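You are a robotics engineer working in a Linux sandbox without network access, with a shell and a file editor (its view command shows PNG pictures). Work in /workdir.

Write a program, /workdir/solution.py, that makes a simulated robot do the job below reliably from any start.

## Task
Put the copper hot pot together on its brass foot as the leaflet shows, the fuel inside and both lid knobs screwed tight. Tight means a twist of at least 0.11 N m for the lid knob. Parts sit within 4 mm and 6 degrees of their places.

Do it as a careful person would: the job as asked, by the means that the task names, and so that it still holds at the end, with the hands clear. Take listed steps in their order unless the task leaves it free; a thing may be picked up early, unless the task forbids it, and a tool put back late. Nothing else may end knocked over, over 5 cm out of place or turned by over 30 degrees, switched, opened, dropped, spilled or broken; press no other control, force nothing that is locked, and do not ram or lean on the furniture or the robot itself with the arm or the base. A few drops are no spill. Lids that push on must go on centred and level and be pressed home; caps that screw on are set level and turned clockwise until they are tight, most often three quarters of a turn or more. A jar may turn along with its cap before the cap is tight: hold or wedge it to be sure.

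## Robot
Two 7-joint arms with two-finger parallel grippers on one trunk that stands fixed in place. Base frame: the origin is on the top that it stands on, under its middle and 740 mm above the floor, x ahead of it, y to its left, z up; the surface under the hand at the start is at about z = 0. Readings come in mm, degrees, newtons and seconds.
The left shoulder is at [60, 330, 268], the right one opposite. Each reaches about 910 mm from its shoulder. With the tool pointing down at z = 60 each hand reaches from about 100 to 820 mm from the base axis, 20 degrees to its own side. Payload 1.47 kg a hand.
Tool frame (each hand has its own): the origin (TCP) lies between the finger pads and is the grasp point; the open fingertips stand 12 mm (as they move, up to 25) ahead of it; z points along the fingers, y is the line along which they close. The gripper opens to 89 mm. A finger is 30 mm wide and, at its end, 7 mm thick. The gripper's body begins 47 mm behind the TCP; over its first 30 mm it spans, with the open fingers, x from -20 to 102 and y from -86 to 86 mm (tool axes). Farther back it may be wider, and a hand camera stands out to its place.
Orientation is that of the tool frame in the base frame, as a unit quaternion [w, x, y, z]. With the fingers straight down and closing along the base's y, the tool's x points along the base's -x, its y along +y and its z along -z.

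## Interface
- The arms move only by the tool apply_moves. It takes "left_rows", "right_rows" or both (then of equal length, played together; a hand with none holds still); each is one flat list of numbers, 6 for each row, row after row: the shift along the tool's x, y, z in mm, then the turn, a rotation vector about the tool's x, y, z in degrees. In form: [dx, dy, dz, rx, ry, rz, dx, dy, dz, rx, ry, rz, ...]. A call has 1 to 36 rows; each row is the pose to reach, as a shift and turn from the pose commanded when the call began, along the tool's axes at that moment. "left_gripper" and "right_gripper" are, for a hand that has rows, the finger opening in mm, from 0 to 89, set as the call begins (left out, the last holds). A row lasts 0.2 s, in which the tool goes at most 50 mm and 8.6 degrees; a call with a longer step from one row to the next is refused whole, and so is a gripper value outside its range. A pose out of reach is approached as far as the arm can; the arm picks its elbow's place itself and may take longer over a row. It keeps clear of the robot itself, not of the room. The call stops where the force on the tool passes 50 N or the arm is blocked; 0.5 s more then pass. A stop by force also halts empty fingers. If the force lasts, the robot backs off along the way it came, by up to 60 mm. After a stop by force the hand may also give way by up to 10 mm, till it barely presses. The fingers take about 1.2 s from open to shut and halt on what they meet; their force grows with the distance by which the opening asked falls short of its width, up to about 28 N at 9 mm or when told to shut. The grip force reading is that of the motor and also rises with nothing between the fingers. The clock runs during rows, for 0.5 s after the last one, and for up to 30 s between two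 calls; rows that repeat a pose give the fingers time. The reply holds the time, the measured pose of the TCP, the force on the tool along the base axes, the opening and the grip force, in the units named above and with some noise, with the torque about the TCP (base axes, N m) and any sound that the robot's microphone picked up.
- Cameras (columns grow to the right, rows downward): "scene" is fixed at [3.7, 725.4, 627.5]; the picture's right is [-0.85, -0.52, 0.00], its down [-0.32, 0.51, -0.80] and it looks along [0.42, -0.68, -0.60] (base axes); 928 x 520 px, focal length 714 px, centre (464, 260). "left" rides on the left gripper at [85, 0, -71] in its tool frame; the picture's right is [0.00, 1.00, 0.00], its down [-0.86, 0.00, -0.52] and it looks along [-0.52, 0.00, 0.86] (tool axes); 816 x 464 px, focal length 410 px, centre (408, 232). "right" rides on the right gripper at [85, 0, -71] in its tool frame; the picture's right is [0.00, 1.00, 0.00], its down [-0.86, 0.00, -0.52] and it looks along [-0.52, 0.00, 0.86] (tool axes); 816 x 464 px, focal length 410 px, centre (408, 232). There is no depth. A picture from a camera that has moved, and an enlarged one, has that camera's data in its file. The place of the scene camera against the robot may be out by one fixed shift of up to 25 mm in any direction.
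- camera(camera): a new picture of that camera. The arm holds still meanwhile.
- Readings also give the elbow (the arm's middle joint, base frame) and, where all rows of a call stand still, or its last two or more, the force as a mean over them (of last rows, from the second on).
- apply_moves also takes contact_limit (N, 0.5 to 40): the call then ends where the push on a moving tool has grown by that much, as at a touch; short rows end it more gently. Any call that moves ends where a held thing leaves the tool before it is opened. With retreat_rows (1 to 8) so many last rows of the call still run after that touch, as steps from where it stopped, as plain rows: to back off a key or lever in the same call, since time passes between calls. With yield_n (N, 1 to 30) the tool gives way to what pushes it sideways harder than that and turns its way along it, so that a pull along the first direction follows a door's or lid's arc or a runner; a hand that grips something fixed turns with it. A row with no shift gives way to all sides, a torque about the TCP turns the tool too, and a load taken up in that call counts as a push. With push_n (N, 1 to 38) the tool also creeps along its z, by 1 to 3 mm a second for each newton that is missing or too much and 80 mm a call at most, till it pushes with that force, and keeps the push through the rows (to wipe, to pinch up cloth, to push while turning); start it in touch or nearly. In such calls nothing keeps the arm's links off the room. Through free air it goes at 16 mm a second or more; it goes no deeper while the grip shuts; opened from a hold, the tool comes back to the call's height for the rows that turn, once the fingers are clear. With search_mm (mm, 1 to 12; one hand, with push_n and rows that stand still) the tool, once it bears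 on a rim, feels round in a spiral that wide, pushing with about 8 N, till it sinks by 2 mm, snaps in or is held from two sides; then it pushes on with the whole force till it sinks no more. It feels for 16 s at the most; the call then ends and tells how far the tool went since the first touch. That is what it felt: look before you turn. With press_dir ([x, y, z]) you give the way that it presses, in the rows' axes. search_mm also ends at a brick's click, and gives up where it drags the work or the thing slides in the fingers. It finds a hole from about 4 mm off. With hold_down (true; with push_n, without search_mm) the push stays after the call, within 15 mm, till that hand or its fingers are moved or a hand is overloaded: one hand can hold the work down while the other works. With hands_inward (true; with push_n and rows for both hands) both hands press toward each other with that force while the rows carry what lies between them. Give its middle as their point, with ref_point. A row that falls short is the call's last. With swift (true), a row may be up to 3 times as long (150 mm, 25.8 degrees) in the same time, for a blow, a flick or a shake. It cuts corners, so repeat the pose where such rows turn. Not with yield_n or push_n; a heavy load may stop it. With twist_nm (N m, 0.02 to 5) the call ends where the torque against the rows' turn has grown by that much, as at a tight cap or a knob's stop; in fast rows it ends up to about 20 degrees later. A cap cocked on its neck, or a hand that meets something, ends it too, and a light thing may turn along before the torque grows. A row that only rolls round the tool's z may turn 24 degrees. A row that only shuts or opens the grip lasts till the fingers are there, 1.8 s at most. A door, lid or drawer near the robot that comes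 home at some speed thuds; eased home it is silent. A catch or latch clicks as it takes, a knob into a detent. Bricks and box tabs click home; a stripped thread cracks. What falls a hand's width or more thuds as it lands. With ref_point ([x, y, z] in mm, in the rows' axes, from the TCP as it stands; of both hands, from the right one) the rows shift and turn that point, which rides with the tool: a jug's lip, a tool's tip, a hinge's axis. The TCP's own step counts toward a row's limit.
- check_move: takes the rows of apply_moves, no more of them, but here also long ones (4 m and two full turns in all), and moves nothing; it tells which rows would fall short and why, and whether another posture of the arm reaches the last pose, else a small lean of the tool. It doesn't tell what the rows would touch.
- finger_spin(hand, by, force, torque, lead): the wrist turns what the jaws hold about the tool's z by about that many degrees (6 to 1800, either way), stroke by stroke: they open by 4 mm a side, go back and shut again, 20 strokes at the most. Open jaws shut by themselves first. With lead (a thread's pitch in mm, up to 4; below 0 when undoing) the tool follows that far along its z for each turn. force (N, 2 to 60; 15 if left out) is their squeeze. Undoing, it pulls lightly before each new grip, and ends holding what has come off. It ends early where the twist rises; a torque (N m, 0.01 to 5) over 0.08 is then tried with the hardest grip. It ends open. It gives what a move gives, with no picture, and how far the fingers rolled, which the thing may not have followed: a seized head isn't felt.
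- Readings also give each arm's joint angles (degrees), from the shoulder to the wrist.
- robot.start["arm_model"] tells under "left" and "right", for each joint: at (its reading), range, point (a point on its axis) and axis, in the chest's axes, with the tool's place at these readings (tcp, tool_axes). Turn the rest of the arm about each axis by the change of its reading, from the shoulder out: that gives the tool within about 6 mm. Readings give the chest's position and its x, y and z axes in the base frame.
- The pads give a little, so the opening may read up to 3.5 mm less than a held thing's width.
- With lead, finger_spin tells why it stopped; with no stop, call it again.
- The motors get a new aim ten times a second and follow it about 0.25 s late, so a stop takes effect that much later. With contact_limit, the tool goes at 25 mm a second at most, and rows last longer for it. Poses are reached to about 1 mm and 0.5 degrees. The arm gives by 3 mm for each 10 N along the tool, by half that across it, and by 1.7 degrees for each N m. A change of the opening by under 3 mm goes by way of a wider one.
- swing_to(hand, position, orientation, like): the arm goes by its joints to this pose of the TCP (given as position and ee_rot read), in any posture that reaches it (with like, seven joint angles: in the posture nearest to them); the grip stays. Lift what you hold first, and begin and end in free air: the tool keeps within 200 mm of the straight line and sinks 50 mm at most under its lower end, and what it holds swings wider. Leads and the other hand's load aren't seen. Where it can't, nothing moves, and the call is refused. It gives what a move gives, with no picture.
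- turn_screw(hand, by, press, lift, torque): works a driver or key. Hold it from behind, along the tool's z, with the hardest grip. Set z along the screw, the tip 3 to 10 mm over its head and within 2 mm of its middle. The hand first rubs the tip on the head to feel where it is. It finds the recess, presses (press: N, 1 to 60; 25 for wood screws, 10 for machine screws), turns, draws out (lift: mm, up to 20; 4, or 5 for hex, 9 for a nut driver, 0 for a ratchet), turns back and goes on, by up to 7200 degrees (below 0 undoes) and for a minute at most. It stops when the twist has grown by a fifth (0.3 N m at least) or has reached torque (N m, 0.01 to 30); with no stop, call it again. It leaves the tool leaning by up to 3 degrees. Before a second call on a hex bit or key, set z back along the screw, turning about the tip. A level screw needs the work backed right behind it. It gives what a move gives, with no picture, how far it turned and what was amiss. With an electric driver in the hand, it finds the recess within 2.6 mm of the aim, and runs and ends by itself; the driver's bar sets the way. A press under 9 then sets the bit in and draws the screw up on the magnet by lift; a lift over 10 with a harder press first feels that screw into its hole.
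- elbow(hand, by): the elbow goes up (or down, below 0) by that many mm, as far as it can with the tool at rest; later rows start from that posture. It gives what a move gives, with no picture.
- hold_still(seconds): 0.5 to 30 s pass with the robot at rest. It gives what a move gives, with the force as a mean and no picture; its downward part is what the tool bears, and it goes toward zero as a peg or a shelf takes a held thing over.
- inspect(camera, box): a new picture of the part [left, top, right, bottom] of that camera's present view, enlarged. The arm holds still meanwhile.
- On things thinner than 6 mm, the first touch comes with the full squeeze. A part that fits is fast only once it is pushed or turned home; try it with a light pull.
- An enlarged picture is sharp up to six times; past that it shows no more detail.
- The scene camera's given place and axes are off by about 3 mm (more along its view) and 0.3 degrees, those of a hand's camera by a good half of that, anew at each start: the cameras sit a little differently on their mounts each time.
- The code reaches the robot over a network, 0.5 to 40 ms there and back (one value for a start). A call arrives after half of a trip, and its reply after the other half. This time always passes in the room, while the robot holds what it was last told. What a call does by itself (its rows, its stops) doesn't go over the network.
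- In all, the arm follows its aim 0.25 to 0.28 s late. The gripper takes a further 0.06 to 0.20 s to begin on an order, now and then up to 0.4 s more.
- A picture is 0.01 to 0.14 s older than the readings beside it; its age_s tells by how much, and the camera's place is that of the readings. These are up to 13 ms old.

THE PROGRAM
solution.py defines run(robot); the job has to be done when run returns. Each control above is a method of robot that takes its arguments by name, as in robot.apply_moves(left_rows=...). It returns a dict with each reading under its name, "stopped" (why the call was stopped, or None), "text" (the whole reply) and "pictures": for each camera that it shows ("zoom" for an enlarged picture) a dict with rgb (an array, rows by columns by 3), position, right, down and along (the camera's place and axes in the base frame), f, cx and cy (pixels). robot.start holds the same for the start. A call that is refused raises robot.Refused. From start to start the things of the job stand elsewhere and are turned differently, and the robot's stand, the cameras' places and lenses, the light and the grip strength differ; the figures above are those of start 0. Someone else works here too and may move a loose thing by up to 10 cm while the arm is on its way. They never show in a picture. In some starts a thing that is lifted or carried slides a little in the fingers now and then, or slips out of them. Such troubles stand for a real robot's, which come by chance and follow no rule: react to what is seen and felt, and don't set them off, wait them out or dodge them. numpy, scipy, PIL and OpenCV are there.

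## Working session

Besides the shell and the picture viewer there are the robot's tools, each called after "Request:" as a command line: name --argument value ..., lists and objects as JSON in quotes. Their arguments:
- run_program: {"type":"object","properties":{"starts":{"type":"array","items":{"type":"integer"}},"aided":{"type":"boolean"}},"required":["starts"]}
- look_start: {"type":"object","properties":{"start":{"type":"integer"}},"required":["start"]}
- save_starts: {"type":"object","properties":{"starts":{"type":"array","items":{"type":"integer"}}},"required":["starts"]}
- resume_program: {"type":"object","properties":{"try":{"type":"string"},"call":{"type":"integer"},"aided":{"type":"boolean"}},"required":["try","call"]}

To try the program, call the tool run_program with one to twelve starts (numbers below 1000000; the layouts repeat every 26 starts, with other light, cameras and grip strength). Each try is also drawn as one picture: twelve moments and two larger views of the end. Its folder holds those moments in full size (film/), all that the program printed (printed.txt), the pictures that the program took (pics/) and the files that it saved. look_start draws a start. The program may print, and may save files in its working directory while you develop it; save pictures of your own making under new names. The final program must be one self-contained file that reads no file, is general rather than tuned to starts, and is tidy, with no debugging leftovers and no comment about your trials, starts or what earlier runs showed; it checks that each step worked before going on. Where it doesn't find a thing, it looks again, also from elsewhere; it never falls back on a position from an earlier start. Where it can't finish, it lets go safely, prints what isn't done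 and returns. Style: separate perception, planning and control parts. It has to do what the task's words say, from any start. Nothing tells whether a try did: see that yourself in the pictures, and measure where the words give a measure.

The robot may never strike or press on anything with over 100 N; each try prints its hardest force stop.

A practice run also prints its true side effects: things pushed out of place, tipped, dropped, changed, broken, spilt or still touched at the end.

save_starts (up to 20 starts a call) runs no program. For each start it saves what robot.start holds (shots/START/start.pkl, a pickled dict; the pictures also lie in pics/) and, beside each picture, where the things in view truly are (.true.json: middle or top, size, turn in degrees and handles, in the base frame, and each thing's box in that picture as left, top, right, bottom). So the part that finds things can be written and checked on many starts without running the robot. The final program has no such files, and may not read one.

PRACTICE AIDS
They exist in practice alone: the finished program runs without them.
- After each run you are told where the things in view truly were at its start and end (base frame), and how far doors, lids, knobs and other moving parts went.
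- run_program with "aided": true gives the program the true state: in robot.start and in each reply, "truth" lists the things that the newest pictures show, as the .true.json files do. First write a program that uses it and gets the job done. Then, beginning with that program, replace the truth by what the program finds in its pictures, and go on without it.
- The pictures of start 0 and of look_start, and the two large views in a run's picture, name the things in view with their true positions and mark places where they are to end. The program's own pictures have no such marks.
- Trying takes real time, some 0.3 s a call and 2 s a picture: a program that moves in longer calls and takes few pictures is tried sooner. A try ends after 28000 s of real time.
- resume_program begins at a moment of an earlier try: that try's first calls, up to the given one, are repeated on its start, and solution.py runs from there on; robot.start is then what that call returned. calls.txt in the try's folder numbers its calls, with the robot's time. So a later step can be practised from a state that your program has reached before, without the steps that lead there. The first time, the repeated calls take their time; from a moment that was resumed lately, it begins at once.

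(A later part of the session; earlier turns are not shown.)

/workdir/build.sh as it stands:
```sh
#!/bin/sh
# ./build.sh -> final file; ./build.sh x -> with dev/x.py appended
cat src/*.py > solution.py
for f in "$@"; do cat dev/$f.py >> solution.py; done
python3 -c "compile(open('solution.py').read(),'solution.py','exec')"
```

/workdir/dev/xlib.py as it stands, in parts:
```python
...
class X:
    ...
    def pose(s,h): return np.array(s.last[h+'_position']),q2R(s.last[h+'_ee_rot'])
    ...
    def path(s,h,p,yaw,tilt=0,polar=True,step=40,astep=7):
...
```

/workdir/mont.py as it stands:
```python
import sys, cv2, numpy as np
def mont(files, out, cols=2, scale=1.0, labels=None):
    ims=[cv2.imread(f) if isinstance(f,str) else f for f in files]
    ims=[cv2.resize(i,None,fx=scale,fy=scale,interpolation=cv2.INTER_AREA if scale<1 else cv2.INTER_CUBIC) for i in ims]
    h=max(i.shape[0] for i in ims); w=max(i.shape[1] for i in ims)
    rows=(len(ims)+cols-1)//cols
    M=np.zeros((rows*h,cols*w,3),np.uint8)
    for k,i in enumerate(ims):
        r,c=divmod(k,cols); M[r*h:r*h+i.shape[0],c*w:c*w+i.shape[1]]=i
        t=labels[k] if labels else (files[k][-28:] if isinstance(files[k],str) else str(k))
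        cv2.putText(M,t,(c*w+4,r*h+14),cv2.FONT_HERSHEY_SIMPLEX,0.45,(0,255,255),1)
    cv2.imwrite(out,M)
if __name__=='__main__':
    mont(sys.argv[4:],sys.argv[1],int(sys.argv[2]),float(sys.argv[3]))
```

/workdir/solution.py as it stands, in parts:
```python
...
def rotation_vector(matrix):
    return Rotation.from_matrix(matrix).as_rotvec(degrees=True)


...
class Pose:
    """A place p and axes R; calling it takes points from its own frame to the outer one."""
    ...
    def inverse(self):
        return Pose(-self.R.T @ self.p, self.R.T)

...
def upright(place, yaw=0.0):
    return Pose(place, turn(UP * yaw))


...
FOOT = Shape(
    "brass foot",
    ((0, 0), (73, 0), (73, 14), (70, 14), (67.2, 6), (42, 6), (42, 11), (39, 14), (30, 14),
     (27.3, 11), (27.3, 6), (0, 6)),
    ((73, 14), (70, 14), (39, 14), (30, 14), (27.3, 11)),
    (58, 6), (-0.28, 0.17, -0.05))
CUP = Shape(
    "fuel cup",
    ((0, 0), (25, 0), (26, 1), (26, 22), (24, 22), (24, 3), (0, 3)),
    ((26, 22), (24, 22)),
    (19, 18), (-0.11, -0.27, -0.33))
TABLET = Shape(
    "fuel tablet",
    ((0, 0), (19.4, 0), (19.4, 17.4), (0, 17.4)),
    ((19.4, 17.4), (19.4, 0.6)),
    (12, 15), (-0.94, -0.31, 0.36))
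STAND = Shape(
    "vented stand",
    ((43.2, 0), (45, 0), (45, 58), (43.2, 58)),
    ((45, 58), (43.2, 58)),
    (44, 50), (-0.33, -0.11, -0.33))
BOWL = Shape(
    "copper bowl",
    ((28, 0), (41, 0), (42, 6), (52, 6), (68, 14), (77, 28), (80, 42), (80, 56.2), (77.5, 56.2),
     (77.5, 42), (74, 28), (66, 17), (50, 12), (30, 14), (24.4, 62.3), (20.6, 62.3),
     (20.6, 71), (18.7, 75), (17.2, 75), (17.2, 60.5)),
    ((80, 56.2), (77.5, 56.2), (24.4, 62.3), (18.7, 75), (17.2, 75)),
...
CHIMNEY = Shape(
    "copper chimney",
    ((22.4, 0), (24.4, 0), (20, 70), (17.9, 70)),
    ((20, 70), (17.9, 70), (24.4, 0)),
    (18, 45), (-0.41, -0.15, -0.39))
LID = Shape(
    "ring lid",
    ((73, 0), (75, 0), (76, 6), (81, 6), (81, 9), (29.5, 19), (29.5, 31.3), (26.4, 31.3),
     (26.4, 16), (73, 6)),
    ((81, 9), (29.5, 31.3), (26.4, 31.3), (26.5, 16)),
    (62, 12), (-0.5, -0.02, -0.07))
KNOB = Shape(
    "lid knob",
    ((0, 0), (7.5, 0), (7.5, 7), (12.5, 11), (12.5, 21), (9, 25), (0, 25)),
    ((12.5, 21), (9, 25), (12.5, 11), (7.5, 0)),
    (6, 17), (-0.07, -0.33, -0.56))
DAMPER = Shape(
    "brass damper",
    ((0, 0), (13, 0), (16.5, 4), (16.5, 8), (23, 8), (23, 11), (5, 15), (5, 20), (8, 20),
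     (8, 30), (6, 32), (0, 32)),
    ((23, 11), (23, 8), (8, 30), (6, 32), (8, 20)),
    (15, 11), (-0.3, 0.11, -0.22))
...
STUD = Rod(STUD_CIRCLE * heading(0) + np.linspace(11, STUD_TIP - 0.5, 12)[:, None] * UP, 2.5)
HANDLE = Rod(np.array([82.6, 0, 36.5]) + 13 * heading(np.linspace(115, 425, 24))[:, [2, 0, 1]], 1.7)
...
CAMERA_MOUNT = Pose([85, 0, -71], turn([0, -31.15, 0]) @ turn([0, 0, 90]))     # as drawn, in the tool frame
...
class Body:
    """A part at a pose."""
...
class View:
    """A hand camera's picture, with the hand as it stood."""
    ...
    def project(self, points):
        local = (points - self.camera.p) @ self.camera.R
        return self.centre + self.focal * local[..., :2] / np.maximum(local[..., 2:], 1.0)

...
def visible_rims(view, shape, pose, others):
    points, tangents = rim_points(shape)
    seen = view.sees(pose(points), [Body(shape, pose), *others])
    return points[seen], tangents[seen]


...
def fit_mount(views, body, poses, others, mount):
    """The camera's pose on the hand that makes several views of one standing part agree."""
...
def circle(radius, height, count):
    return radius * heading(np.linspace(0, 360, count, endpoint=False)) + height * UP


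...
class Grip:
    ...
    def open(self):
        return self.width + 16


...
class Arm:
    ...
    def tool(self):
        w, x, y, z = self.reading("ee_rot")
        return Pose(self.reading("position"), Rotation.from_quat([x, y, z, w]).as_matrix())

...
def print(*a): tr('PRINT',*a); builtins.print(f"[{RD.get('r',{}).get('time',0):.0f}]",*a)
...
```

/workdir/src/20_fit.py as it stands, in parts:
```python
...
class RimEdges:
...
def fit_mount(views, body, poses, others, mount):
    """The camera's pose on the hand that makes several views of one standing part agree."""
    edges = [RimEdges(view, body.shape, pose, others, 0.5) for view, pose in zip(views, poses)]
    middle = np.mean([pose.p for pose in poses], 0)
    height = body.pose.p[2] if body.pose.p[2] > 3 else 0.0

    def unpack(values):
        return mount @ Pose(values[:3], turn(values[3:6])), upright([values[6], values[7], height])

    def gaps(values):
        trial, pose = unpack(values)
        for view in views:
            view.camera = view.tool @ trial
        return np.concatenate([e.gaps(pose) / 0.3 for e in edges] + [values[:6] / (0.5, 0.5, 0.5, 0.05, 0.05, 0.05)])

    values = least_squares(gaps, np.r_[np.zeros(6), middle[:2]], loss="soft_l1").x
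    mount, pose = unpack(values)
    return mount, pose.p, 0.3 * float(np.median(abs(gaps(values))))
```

```bash
cd /workdir && cat > dev/env.py <<'E'
import sys,time,glob,pickle; sys.path.insert(0,'/workdir/dev'); sys.path.insert(0,'/workdir')
from mont import mont
for f in sorted(glob.glob('/workdir/src/*.py')): exec(compile(open(f).read(),f,'exec'))
np.set_printoptions(precision=2,suppress=True,linewidth=160)
def gam(rgb,g=0.7): return (255*(rgb[:,:,::-1]/255.)**g).astype(np.uint8)
def load(run): return pickle.load(open(glob.glob(f'/workdir/runs/{run}/log.pkl')[0],'rb'))
def toview(l):
    tag,rgb,f,c,cp,cR,tp,tR,w=l[:9]; tool=Pose(tp,tR)
    if rgb.ndim<3: rgb=cv2.imdecode(rgb,1)
    return View(dict(rgb=rgb,f=f,cx=c[0],cy=c[1]),tool.inverse()@Pose(cp,cR),tool,w)
def overlay(v,pts,k=1,col=(0,255,255),im=None,r=14):
    if im is None: im=cv2.resize(gam(v.rgb),None,fx=k,fy=k,interpolation=cv2.INTER_CUBIC)
    for u in v.project(np.asarray(pts).reshape(-1,3)):
        if abs(u).max()<5000: cv2.circle(im,tuple(int(x) for x in np.round((u*k-0.5)*16)),r,col,-1,cv2.LINE_AA,4)
    return im
def crop(im,v,p,k,half):
    u=(v.project(p)*k).astype(int); im=cv2.copyMakeBorder(im,2*half,2*half,2*half,2*half,cv2.BORDER_CONSTANT); u+=2*half
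    return im[u[1]-half:u[1]+half,u[0]-half:u[0]+half]
SH={s.name:s for s in (FOOT,CUP,TABLET,STAND,BOWL,CHIMNEY,LID,KNOB,DAMPER)}
E
cat > dev/v.py <<'E'
# python3 dev/v.py run out cols scale ids... : logged views with the fits drawn in
import sys; exec(open('/workdir/dev/env.py').read())
run,out,cols,scale=sys.argv[1],sys.argv[2],int(sys.argv[3]),float(sys.argv[4])
LOG,FITS=load(run); ims=[];tags=[]
for a in sys.argv[5:]:
    raw=a.endswith('r'); i=int(a.rstrip('r')); v=toview(LOG[i]); im=gam(v.rgb); t=LOG[i][0][:40]
    for f,col in zip([f for f in FITS if f[1]==i and not raw],[(0,255,255),(255,255,0),(255,0,255),(0,255,0),(255,255,255)]*3):
        sh=SH[f[2]]; pose=Pose(f[5],f[6]); t+=f' {f[7]:.2f}'
        if f[0]=='fit_yaw':
            rod=STUD if sh is LID else HANDLE
            pts=np.concatenate([(pose@upright([0,0,0],y))(rod.points) for y in (0,180)])
        else: pts=pose(visible_rims(v,sh,pose,[])[0][::2])
        overlay(v,pts,1,col,im,r=18)
    ims.append(im); tags.append(t)
mont(ims,out,cols,scale,tags)
E
cat > dev/t1.py <<'E'
exec(open('/workdir/dev/env.py').read())
LOG,FITS=load('014_start0')
for ids in ((6,7,8),(9,10,11)):
    V=[toview(LOG[i]) for i in ids]; P=[Pose(f[5],f[6]) for f in FITS if f[1] in ids]
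    m,p,s=fit_mount(V,Body(FOOT,upright([192.5,56,0])),P,[],CAMERA_MOUNT)
    d=CAMERA_MOUNT.inverse()@m; print(d.p,rotation_vector(d.R),p,s)
E
python3 dev/t1.py; git -C /workdir log 2>/dev/null | head -3; grep -n "def fit_mount" -A22 runs/012*/solution.py 2>/dev/null | head -40; ls runs/014_start0 runs/014_start0/pics | head -30
```

```text
[-1.35 -0.25  1.4 ] [ 0.08  0.01 -0.25] [190.1   57.38   0.  ] 0.9611486514448189
[-1.64 -0.6   1.48] [-0.03  0.09 -0.29] [189.98  57.37   0.  ] 0.8368929532749491
432:def fit_mount(views, shape, poses, mount):
433-    """The camera's pose on the hand that makes several views of one standing part agree."""
434-    edges = [RimEdges(view, shape, pose, (), 0.5) for view, pose in zip(views, poses)]
435-    middle = np.mean([pose.p for pose in poses], 0)
436-
437-    def unpack(values):
438-        return mount @ Pose(values[:3], turn(values[3:6])), upright([values[6], values[7], 0])
439-
440-    def gaps(values):
441-        trial, pose = unpack(values)
442-        for view in views:
443-            view.camera = view.tool @ trial
444-        return np.concatenate([e.gaps(pose) / 0.3 for e in edges] + [values[:6] / (0.5, 0.5, 0.5, 0.05, 0.05, 0.05)])
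445-
446-    values = least_squares(gaps, np.r_[np.zeros(6), middle[:2]], loss="soft_l1").x
447-    return *unpack(values), 0.3 * float(np.median(abs(gaps(values))))
448-
449-
450-# ======================================================================================
451-# Planning
452-# ======================================================================================
453-
454-def tool_yaw(pose):
runs/014_start0:
calls.txt
film
film.png
log.pkl
pics
printed.txt
solution.py
trace.txt

runs/014_start0/pics:
000_left.json
000_left.png
000_right.json
000_right.png
000_scene.json
000_scene.png
004_right.json
004_right.png
007_right.json
007_right.png
013_left.json
013_left.png
016_left.json
016_left.png
020_left.json
020_left.png
023_left.json
023_left.png
027_zoom.json
```

```bash
cd /workdir && python3 - <<'E'
s=open('src/20_fit.py').read()
s=s.replace("""    mount, pose = unpack(values)
    return mount, pose.p, 0.3""","""    fitted, pose = unpack(values)
    return fitted, pose.p, 0.3""")
open('src/20_fit.py','w').write(s)
E
python3 dev/t1.py; ./build.sh log
```

```text
[-1.35 -0.25  1.4 ] [ 0.08  0.01 -0.25] [190.1   57.38   0.  ] 0.09272442298485119
[-1.64 -0.6   1.48] [-0.03  0.09 -0.29] [189.98  57.37   0.  ] 0.09891166548674797
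```

Request:
run_program --starts '[0,1,5]'

```text
start 0: the program ran to its end; ended at 342 s after 270 calls; force stops 0; side effects: none; picture: runs/015_start0/film.png
truly, at the start (base frame, mm): brass foot middle [190.0, 57.0, 7.0], turned -102.0 degrees; fuel cup middle [440.0, 10.0, 11.0], turned -129.0 degrees; fuel tablet middle [453.0, 141.0, 9.0], turned 174.0 degrees; vented stand middle [453.0, 333.0, 29.0], turned 91.0 degrees; copper bowl middle [288.0, 282.0, 38.0], turned -179.0 degrees; copper chimney middle [347.0, 126.0, 35.0], turned 37.0 degrees; ring lid middle [278.0, -136.0, 16.0], turned -88.0 degrees; brass damper middle [413.0, -218.0, 16.0], turned -106.0 degrees; lid knob middle [399.0, -69.0, 13.0], turned 67.0 degrees; lid knob middle [352.0, 50.0, 13.0], turned -157.0 degrees; copper pot leaflet middle [632.0, 48.0, 133.0], turned -89.0 degrees; slotted divider middle [346.0, -386.0, 37.0], turned 0.0 degrees; slotted divider middle [346.0, -422.0, 37.0], turned 0.0 degrees; slotted divider middle [346.0, -456.0, 37.0], turned 0.0 degrees; bitter melon ring middle [375.0, 508.0, 13.0], turned 141.0 degrees; divider rack middle [346.0, -439.0, 14.0], turned -90.0 degrees
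truly, at the end (base frame, mm): brass foot middle [190.0, 57.0, 7.0], turned -102.0 degrees; fuel cup middle [191.0, 56.0, 17.0], turned -159.0 degrees; vented stand middle [190.0, 58.0, 35.0], turned 23.0 degrees; copper bowl middle [191.0, 58.0, 94.0], turned -165.0 degrees; copper chimney middle [348.0, -21.0, 23.0], turned 39.0 degrees; ring lid middle [278.0, -136.0, 16.0], turned -88.0 degrees; brass damper middle [413.0, -218.0, 16.0], turned -106.0 degrees; lid knob middle [399.0, -69.0, 13.0], turned 67.0 degrees; lid knob middle [371.0, 49.0, 13.0], turned -138.0 degrees; pierced corn round middle [229.0, 582.0, 17.0], turned 107.0 degrees; pierced corn round middle [157.0, 582.0, 17.0], turned 90.0 degrees; pierced corn round middle [303.0, 582.0, 17.0], turned 124.0 degrees; pierced lotus slice middle [208.0, 695.0, 12.0], turned 141.0 degrees; bitter melon ring middle [229.0, 508.0, 13.0], turned 107.0 degrees; fish cake tube middle [131.0, 695.0, 17.0], turned 141.0 degrees; food tray middle [266.0, 545.0, 6.0], turned -90.0 degrees
[73]   fuel cup: 1.5 mm off, 0.3 mm high, 0.1 degrees askew; 1.00 1.00
[73] The fuel cup is fitted.
[97]   fuel tablet: 1.4 mm off, 1.1 mm high, 0.4 degrees askew; 1.00 0.94
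[97] The fuel tablet is fitted.
[111] Setback: stopped in row 9 (left hand): the held thing left the tool; the commanded pose is now the measured one.
[118] The vented stand is not where it was.
[135] Setback: stopped in row 1 (left hand): the held thing left the tool; the commanded pose is now the measured one.
[162]   vented stand: 0.6 mm off, 1.1 mm high, 0.1 degrees askew; 0.95 0.60
[162] The vented stand is fitted.
[193]   copper bowl: 0.9 mm off, 0.5 mm high, 0.2 degrees askew; 0.98 0.94
[196] The copper bowl is fitted.
[200] The copper chimney is not where it was.
[222] Setback: stopped in row 7 (left hand): the held thing left the tool; the commanded pose is now the measured one.
[230] The copper chimney is not where it was.
[339] Not done: copper chimney, ring lid, lid knob, lid knob, brass damper; the copper chimney is not to be found.

start 1: the program ran to its end; ended at 653 s after 505 calls; force stops 0; side effects: none; picture: runs/015_start1/film.png
truly, at the start (base frame, mm): brass foot middle [269.0, 268.0, 7.0], turned -97.0 degrees; fuel cup middle [231.0, 438.0, 11.0], turned -178.0 degrees; fuel tablet middle [416.0, 515.0, 9.0], turned 31.0 degrees; vented stand middle [373.0, 628.0, 29.0], turned 83.0 degrees; copper bowl middle [173.0, 602.0, 38.0], turned -24.0 degrees; copper chimney middle [358.0, 418.0, 35.0], turned 81.0 degrees; ring lid middle [201.0, 57.0, 16.0], turned 26.0 degrees; brass damper middle [412.0, 94.0, 16.0], turned -31.0 degrees; lid knob middle [473.0, 421.0, 13.0], turned 127.0 degrees; lid knob middle [559.0, 82.0, 13.0], turned -118.0 degrees; slotted divider middle [346.0, -86.0, 37.0], turned 0.0 degrees; slotted divider middle [346.0, -122.0, 37.0], turned 0.0 degrees; slotted divider middle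 [346.0, -156.0, 37.0], turned 0.0 degrees; divider rack middle [346.0, -139.0, 14.0], turned -90.0 degrees; slotted divider middle [346.0, -192.0, 37.0], turned 0.0 degrees; copper pot leaflet middle [634.0, 375.0, 133.0], turned -91.0 degrees
truly, at the end (base frame, mm): brass foot middle [199.0, 143.0, 7.0], turned -80.0 degrees; vented stand middle [199.0, 141.0, 35.0], turned 38.0 degrees; copper bowl middle [198.0, 140.0, 94.0], turned -89.0 degrees; copper chimney middle [244.0, 166.0, 126.0], turned 121.0 degrees; ring lid middle [314.0, 359.0, 16.0], turned -118.0 degrees; brass damper middle [412.0, 94.0, 16.0], turned -31.0 degrees; lid knob middle [344.0, 417.0, 22.0], turned 101.0 degrees; lid knob middle [283.0, 302.0, 22.0], turned 154.0 degrees; bitter melon ring middle [229.0, 808.0, 13.0], turned 107.0 degrees; bitter melon ring middle [157.0, 808.0, 13.0], turned 90.0 degrees; bitter melon ring middle [303.0, 808.0, 13.0], turned 124.0 degrees; bitter melon ring middle [375.0, 808.0, 13.0], turned 141.0 degrees; food tray middle [266.0, 845.0, 6.0], turned -90.0 degrees; square pot middle [346.0, -375.0, 32.0], turned -90.0 degrees; pierced corn round middle [229.0, 882.0, 17.0], turned 107.0 degrees; pierced corn round middle [157.0, 882.0, 17.0], turned 90.0 degrees
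[70]   fuel cup: 0.5 mm off, 0.3 mm high, 0.2 degrees askew; 1.00 1.00
[70] The fuel cup is fitted.
[95]   fuel tablet: 2.3 mm off, 0.7 mm high, 0.4 degrees askew; 0.97 0.95
[95] The fuel tablet is fitted.
[122]   vented stand: 1.1 mm off, 0.8 mm high, 0.1 degrees askew; 0.99 0.89
[122] The vented stand is fitted.
[150]   copper bowl: 2.1 mm off, -0.1 mm high, 0.2 degrees askew; 0.97 0.94
[154] The copper bowl is fitted.
[179]   copper chimney: 0.4 mm off, 0.6 mm high, 0.2 degrees askew; 0.99 0.97
[179] The copper chimney is fitted.
[207]   ring lid: 1.1 mm off, 0.1 mm high, 0.1 degrees askew; 0.91 0.91
[207] The ring lid is fitted.
[354]   lid knob: 3.8 mm off, -0.6 mm high, 0.3 degrees askew; 0.88 0.87
[354] Setback: the lid knob does not sit right.
[512]   lid knob: 1.9 mm off, -0.8 mm high, 0.4 degrees askew; 0.94 0.94
[512] The lid knob is fitted.
[530] Setback: the ring lid is not where it was.
[551] Setback: the ring lid is not where it was.
[573] Setback: the ring lid is not where it was.
[593] Setback: stopped in row 8 (left hand): the held thing left the tool; the commanded pose is now the measured one.
[600] The lid knob is not where it was.
[620] Setback: the ring lid is not where it was.
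[641] Setback: the ring lid is not where it was.
[650] Not done: lid knob, brass damper; fitting the lid knob failed 6 times.

start 5: the program ran to its end; ended at 338 s after 266 calls; force stops 0; side effects: none; picture: runs/015_start5/film.png
truly, at the start (base frame, mm): brass foot middle [277.0, 83.0, 7.0], turned -68.0 degrees; fuel cup middle [424.0, 227.0, 11.0], turned 103.0 degrees; fuel tablet middle [466.0, 154.0, 9.0], turned -178.0 degrees; vented stand middle [454.0, 322.0, 29.0], turned 87.0 degrees; copper bowl middle [245.0, 308.0, 38.0], turned 32.0 degrees; copper chimney middle [436.0, -27.0, 35.0], turned 44.0 degrees; ring lid middle [288.0, -118.0, 16.0], turned -86.0 degrees; brass damper middle [427.0, -152.0, 16.0], turned -71.0 degrees; lid knob middle [494.0, -135.0, 13.0], turned -95.0 degrees; lid knob middle [455.0, -291.0, 13.0], turned 43.0 degrees; copper pot leaflet middle [634.0, 83.0, 133.0], turned -88.0 degrees; slotted divider middle [346.0, -386.0, 37.0], turned 0.0 degrees; bitter melon ring middle [375.0, 508.0, 13.0], turned 141.0 degrees; bitter melon ring middle [302.0, 508.0, 13.0], turned 124.0 degrees; slotted divider middle [346.0, -421.0, 37.0], turned 0.0 degrees; food tray middle [266.0, 545.0, 6.0], turned -90.0 degrees
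truly, at the end (base frame, mm): brass foot middle [277.0, 83.0, 7.0], turned -68.0 degrees; fuel cup middle [278.0, 83.0, 17.0], turned 73.0 degrees; fuel tablet middle [277.0, 83.0, 19.0], turned 150.0 degrees; vented stand middle [277.0, 83.0, 35.0], turned 40.0 degrees; copper bowl middle [276.0, 84.0, 94.0], turned 45.0 degrees; copper chimney middle [276.0, 83.0, 153.0], turned 44.0 degrees; ring lid middle [277.0, 83.0, 122.0], turned -136.0 degrees; brass damper middle [427.0, -152.0, 16.0], turned -71.0 degrees; lid knob middle [494.0, -135.0, 13.0], turned -95.0 degrees; lid knob middle [455.0, -291.0, 13.0], turned 43.0 degrees; pierced corn round middle [229.0, 582.0, 17.0], turned 107.0 degrees; pierced corn round middle [156.0, 582.0, 17.0], turned 90.0 degrees; pierced corn round middle [302.0, 582.0, 17.0], turned 124.0 degrees; pierced lotus slice middle [208.0, 695.0, 12.0], turned 141.0 degrees; bitter melon ring middle [229.0, 508.0, 13.0], turned 107.0 degrees; fish cake tube middle [131.0, 695.0, 17.0], turned 141.0 degrees
[40] Setback: the brass foot is not where it was.
[110]   fuel cup: 1.1 mm off, 0.3 mm high, 0.1 degrees askew; 1.00 1.00
[110] The fuel cup is fitted.
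[133]   fuel tablet: 0.7 mm off, 0.6 mm high, 0.3 degrees askew; 0.98 0.97
[133] The fuel tablet is fitted.
[157]   vented stand: 0.5 mm off, 0.8 mm high, 0.2 degrees askew; 0.97 0.79
[157] The vented stand is fitted.
[190]   copper bowl: 1.0 mm off, 0.1 mm high, 0.1 degrees askew; 0.97 0.96
[190] The copper bowl is fitted.
[213]   copper chimney: 0.3 mm off, 0.1 mm high, 0.2 degrees askew; 1.00 1.00
[213] The copper chimney is fitted.
[241]   ring lid: 1.4 mm off, -0.3 mm high, 0.3 degrees askew; 0.92 0.91
[241] The ring lid is fitted.
[261] Setback: the views for the camera's place do not agree.
[275] Setback: the views for the camera's place do not agree.
[289] Setback: the views for the camera's place do not agree.
[303] Setback: the views for the camera's place do not agree.
[317] Setback: the views for the camera's place do not agree.
[331] Setback: the views for the camera's place do not agree.
[333] Not done: lid knob, lid knob, brass damper; fitting the lid knob failed 6 times.
```

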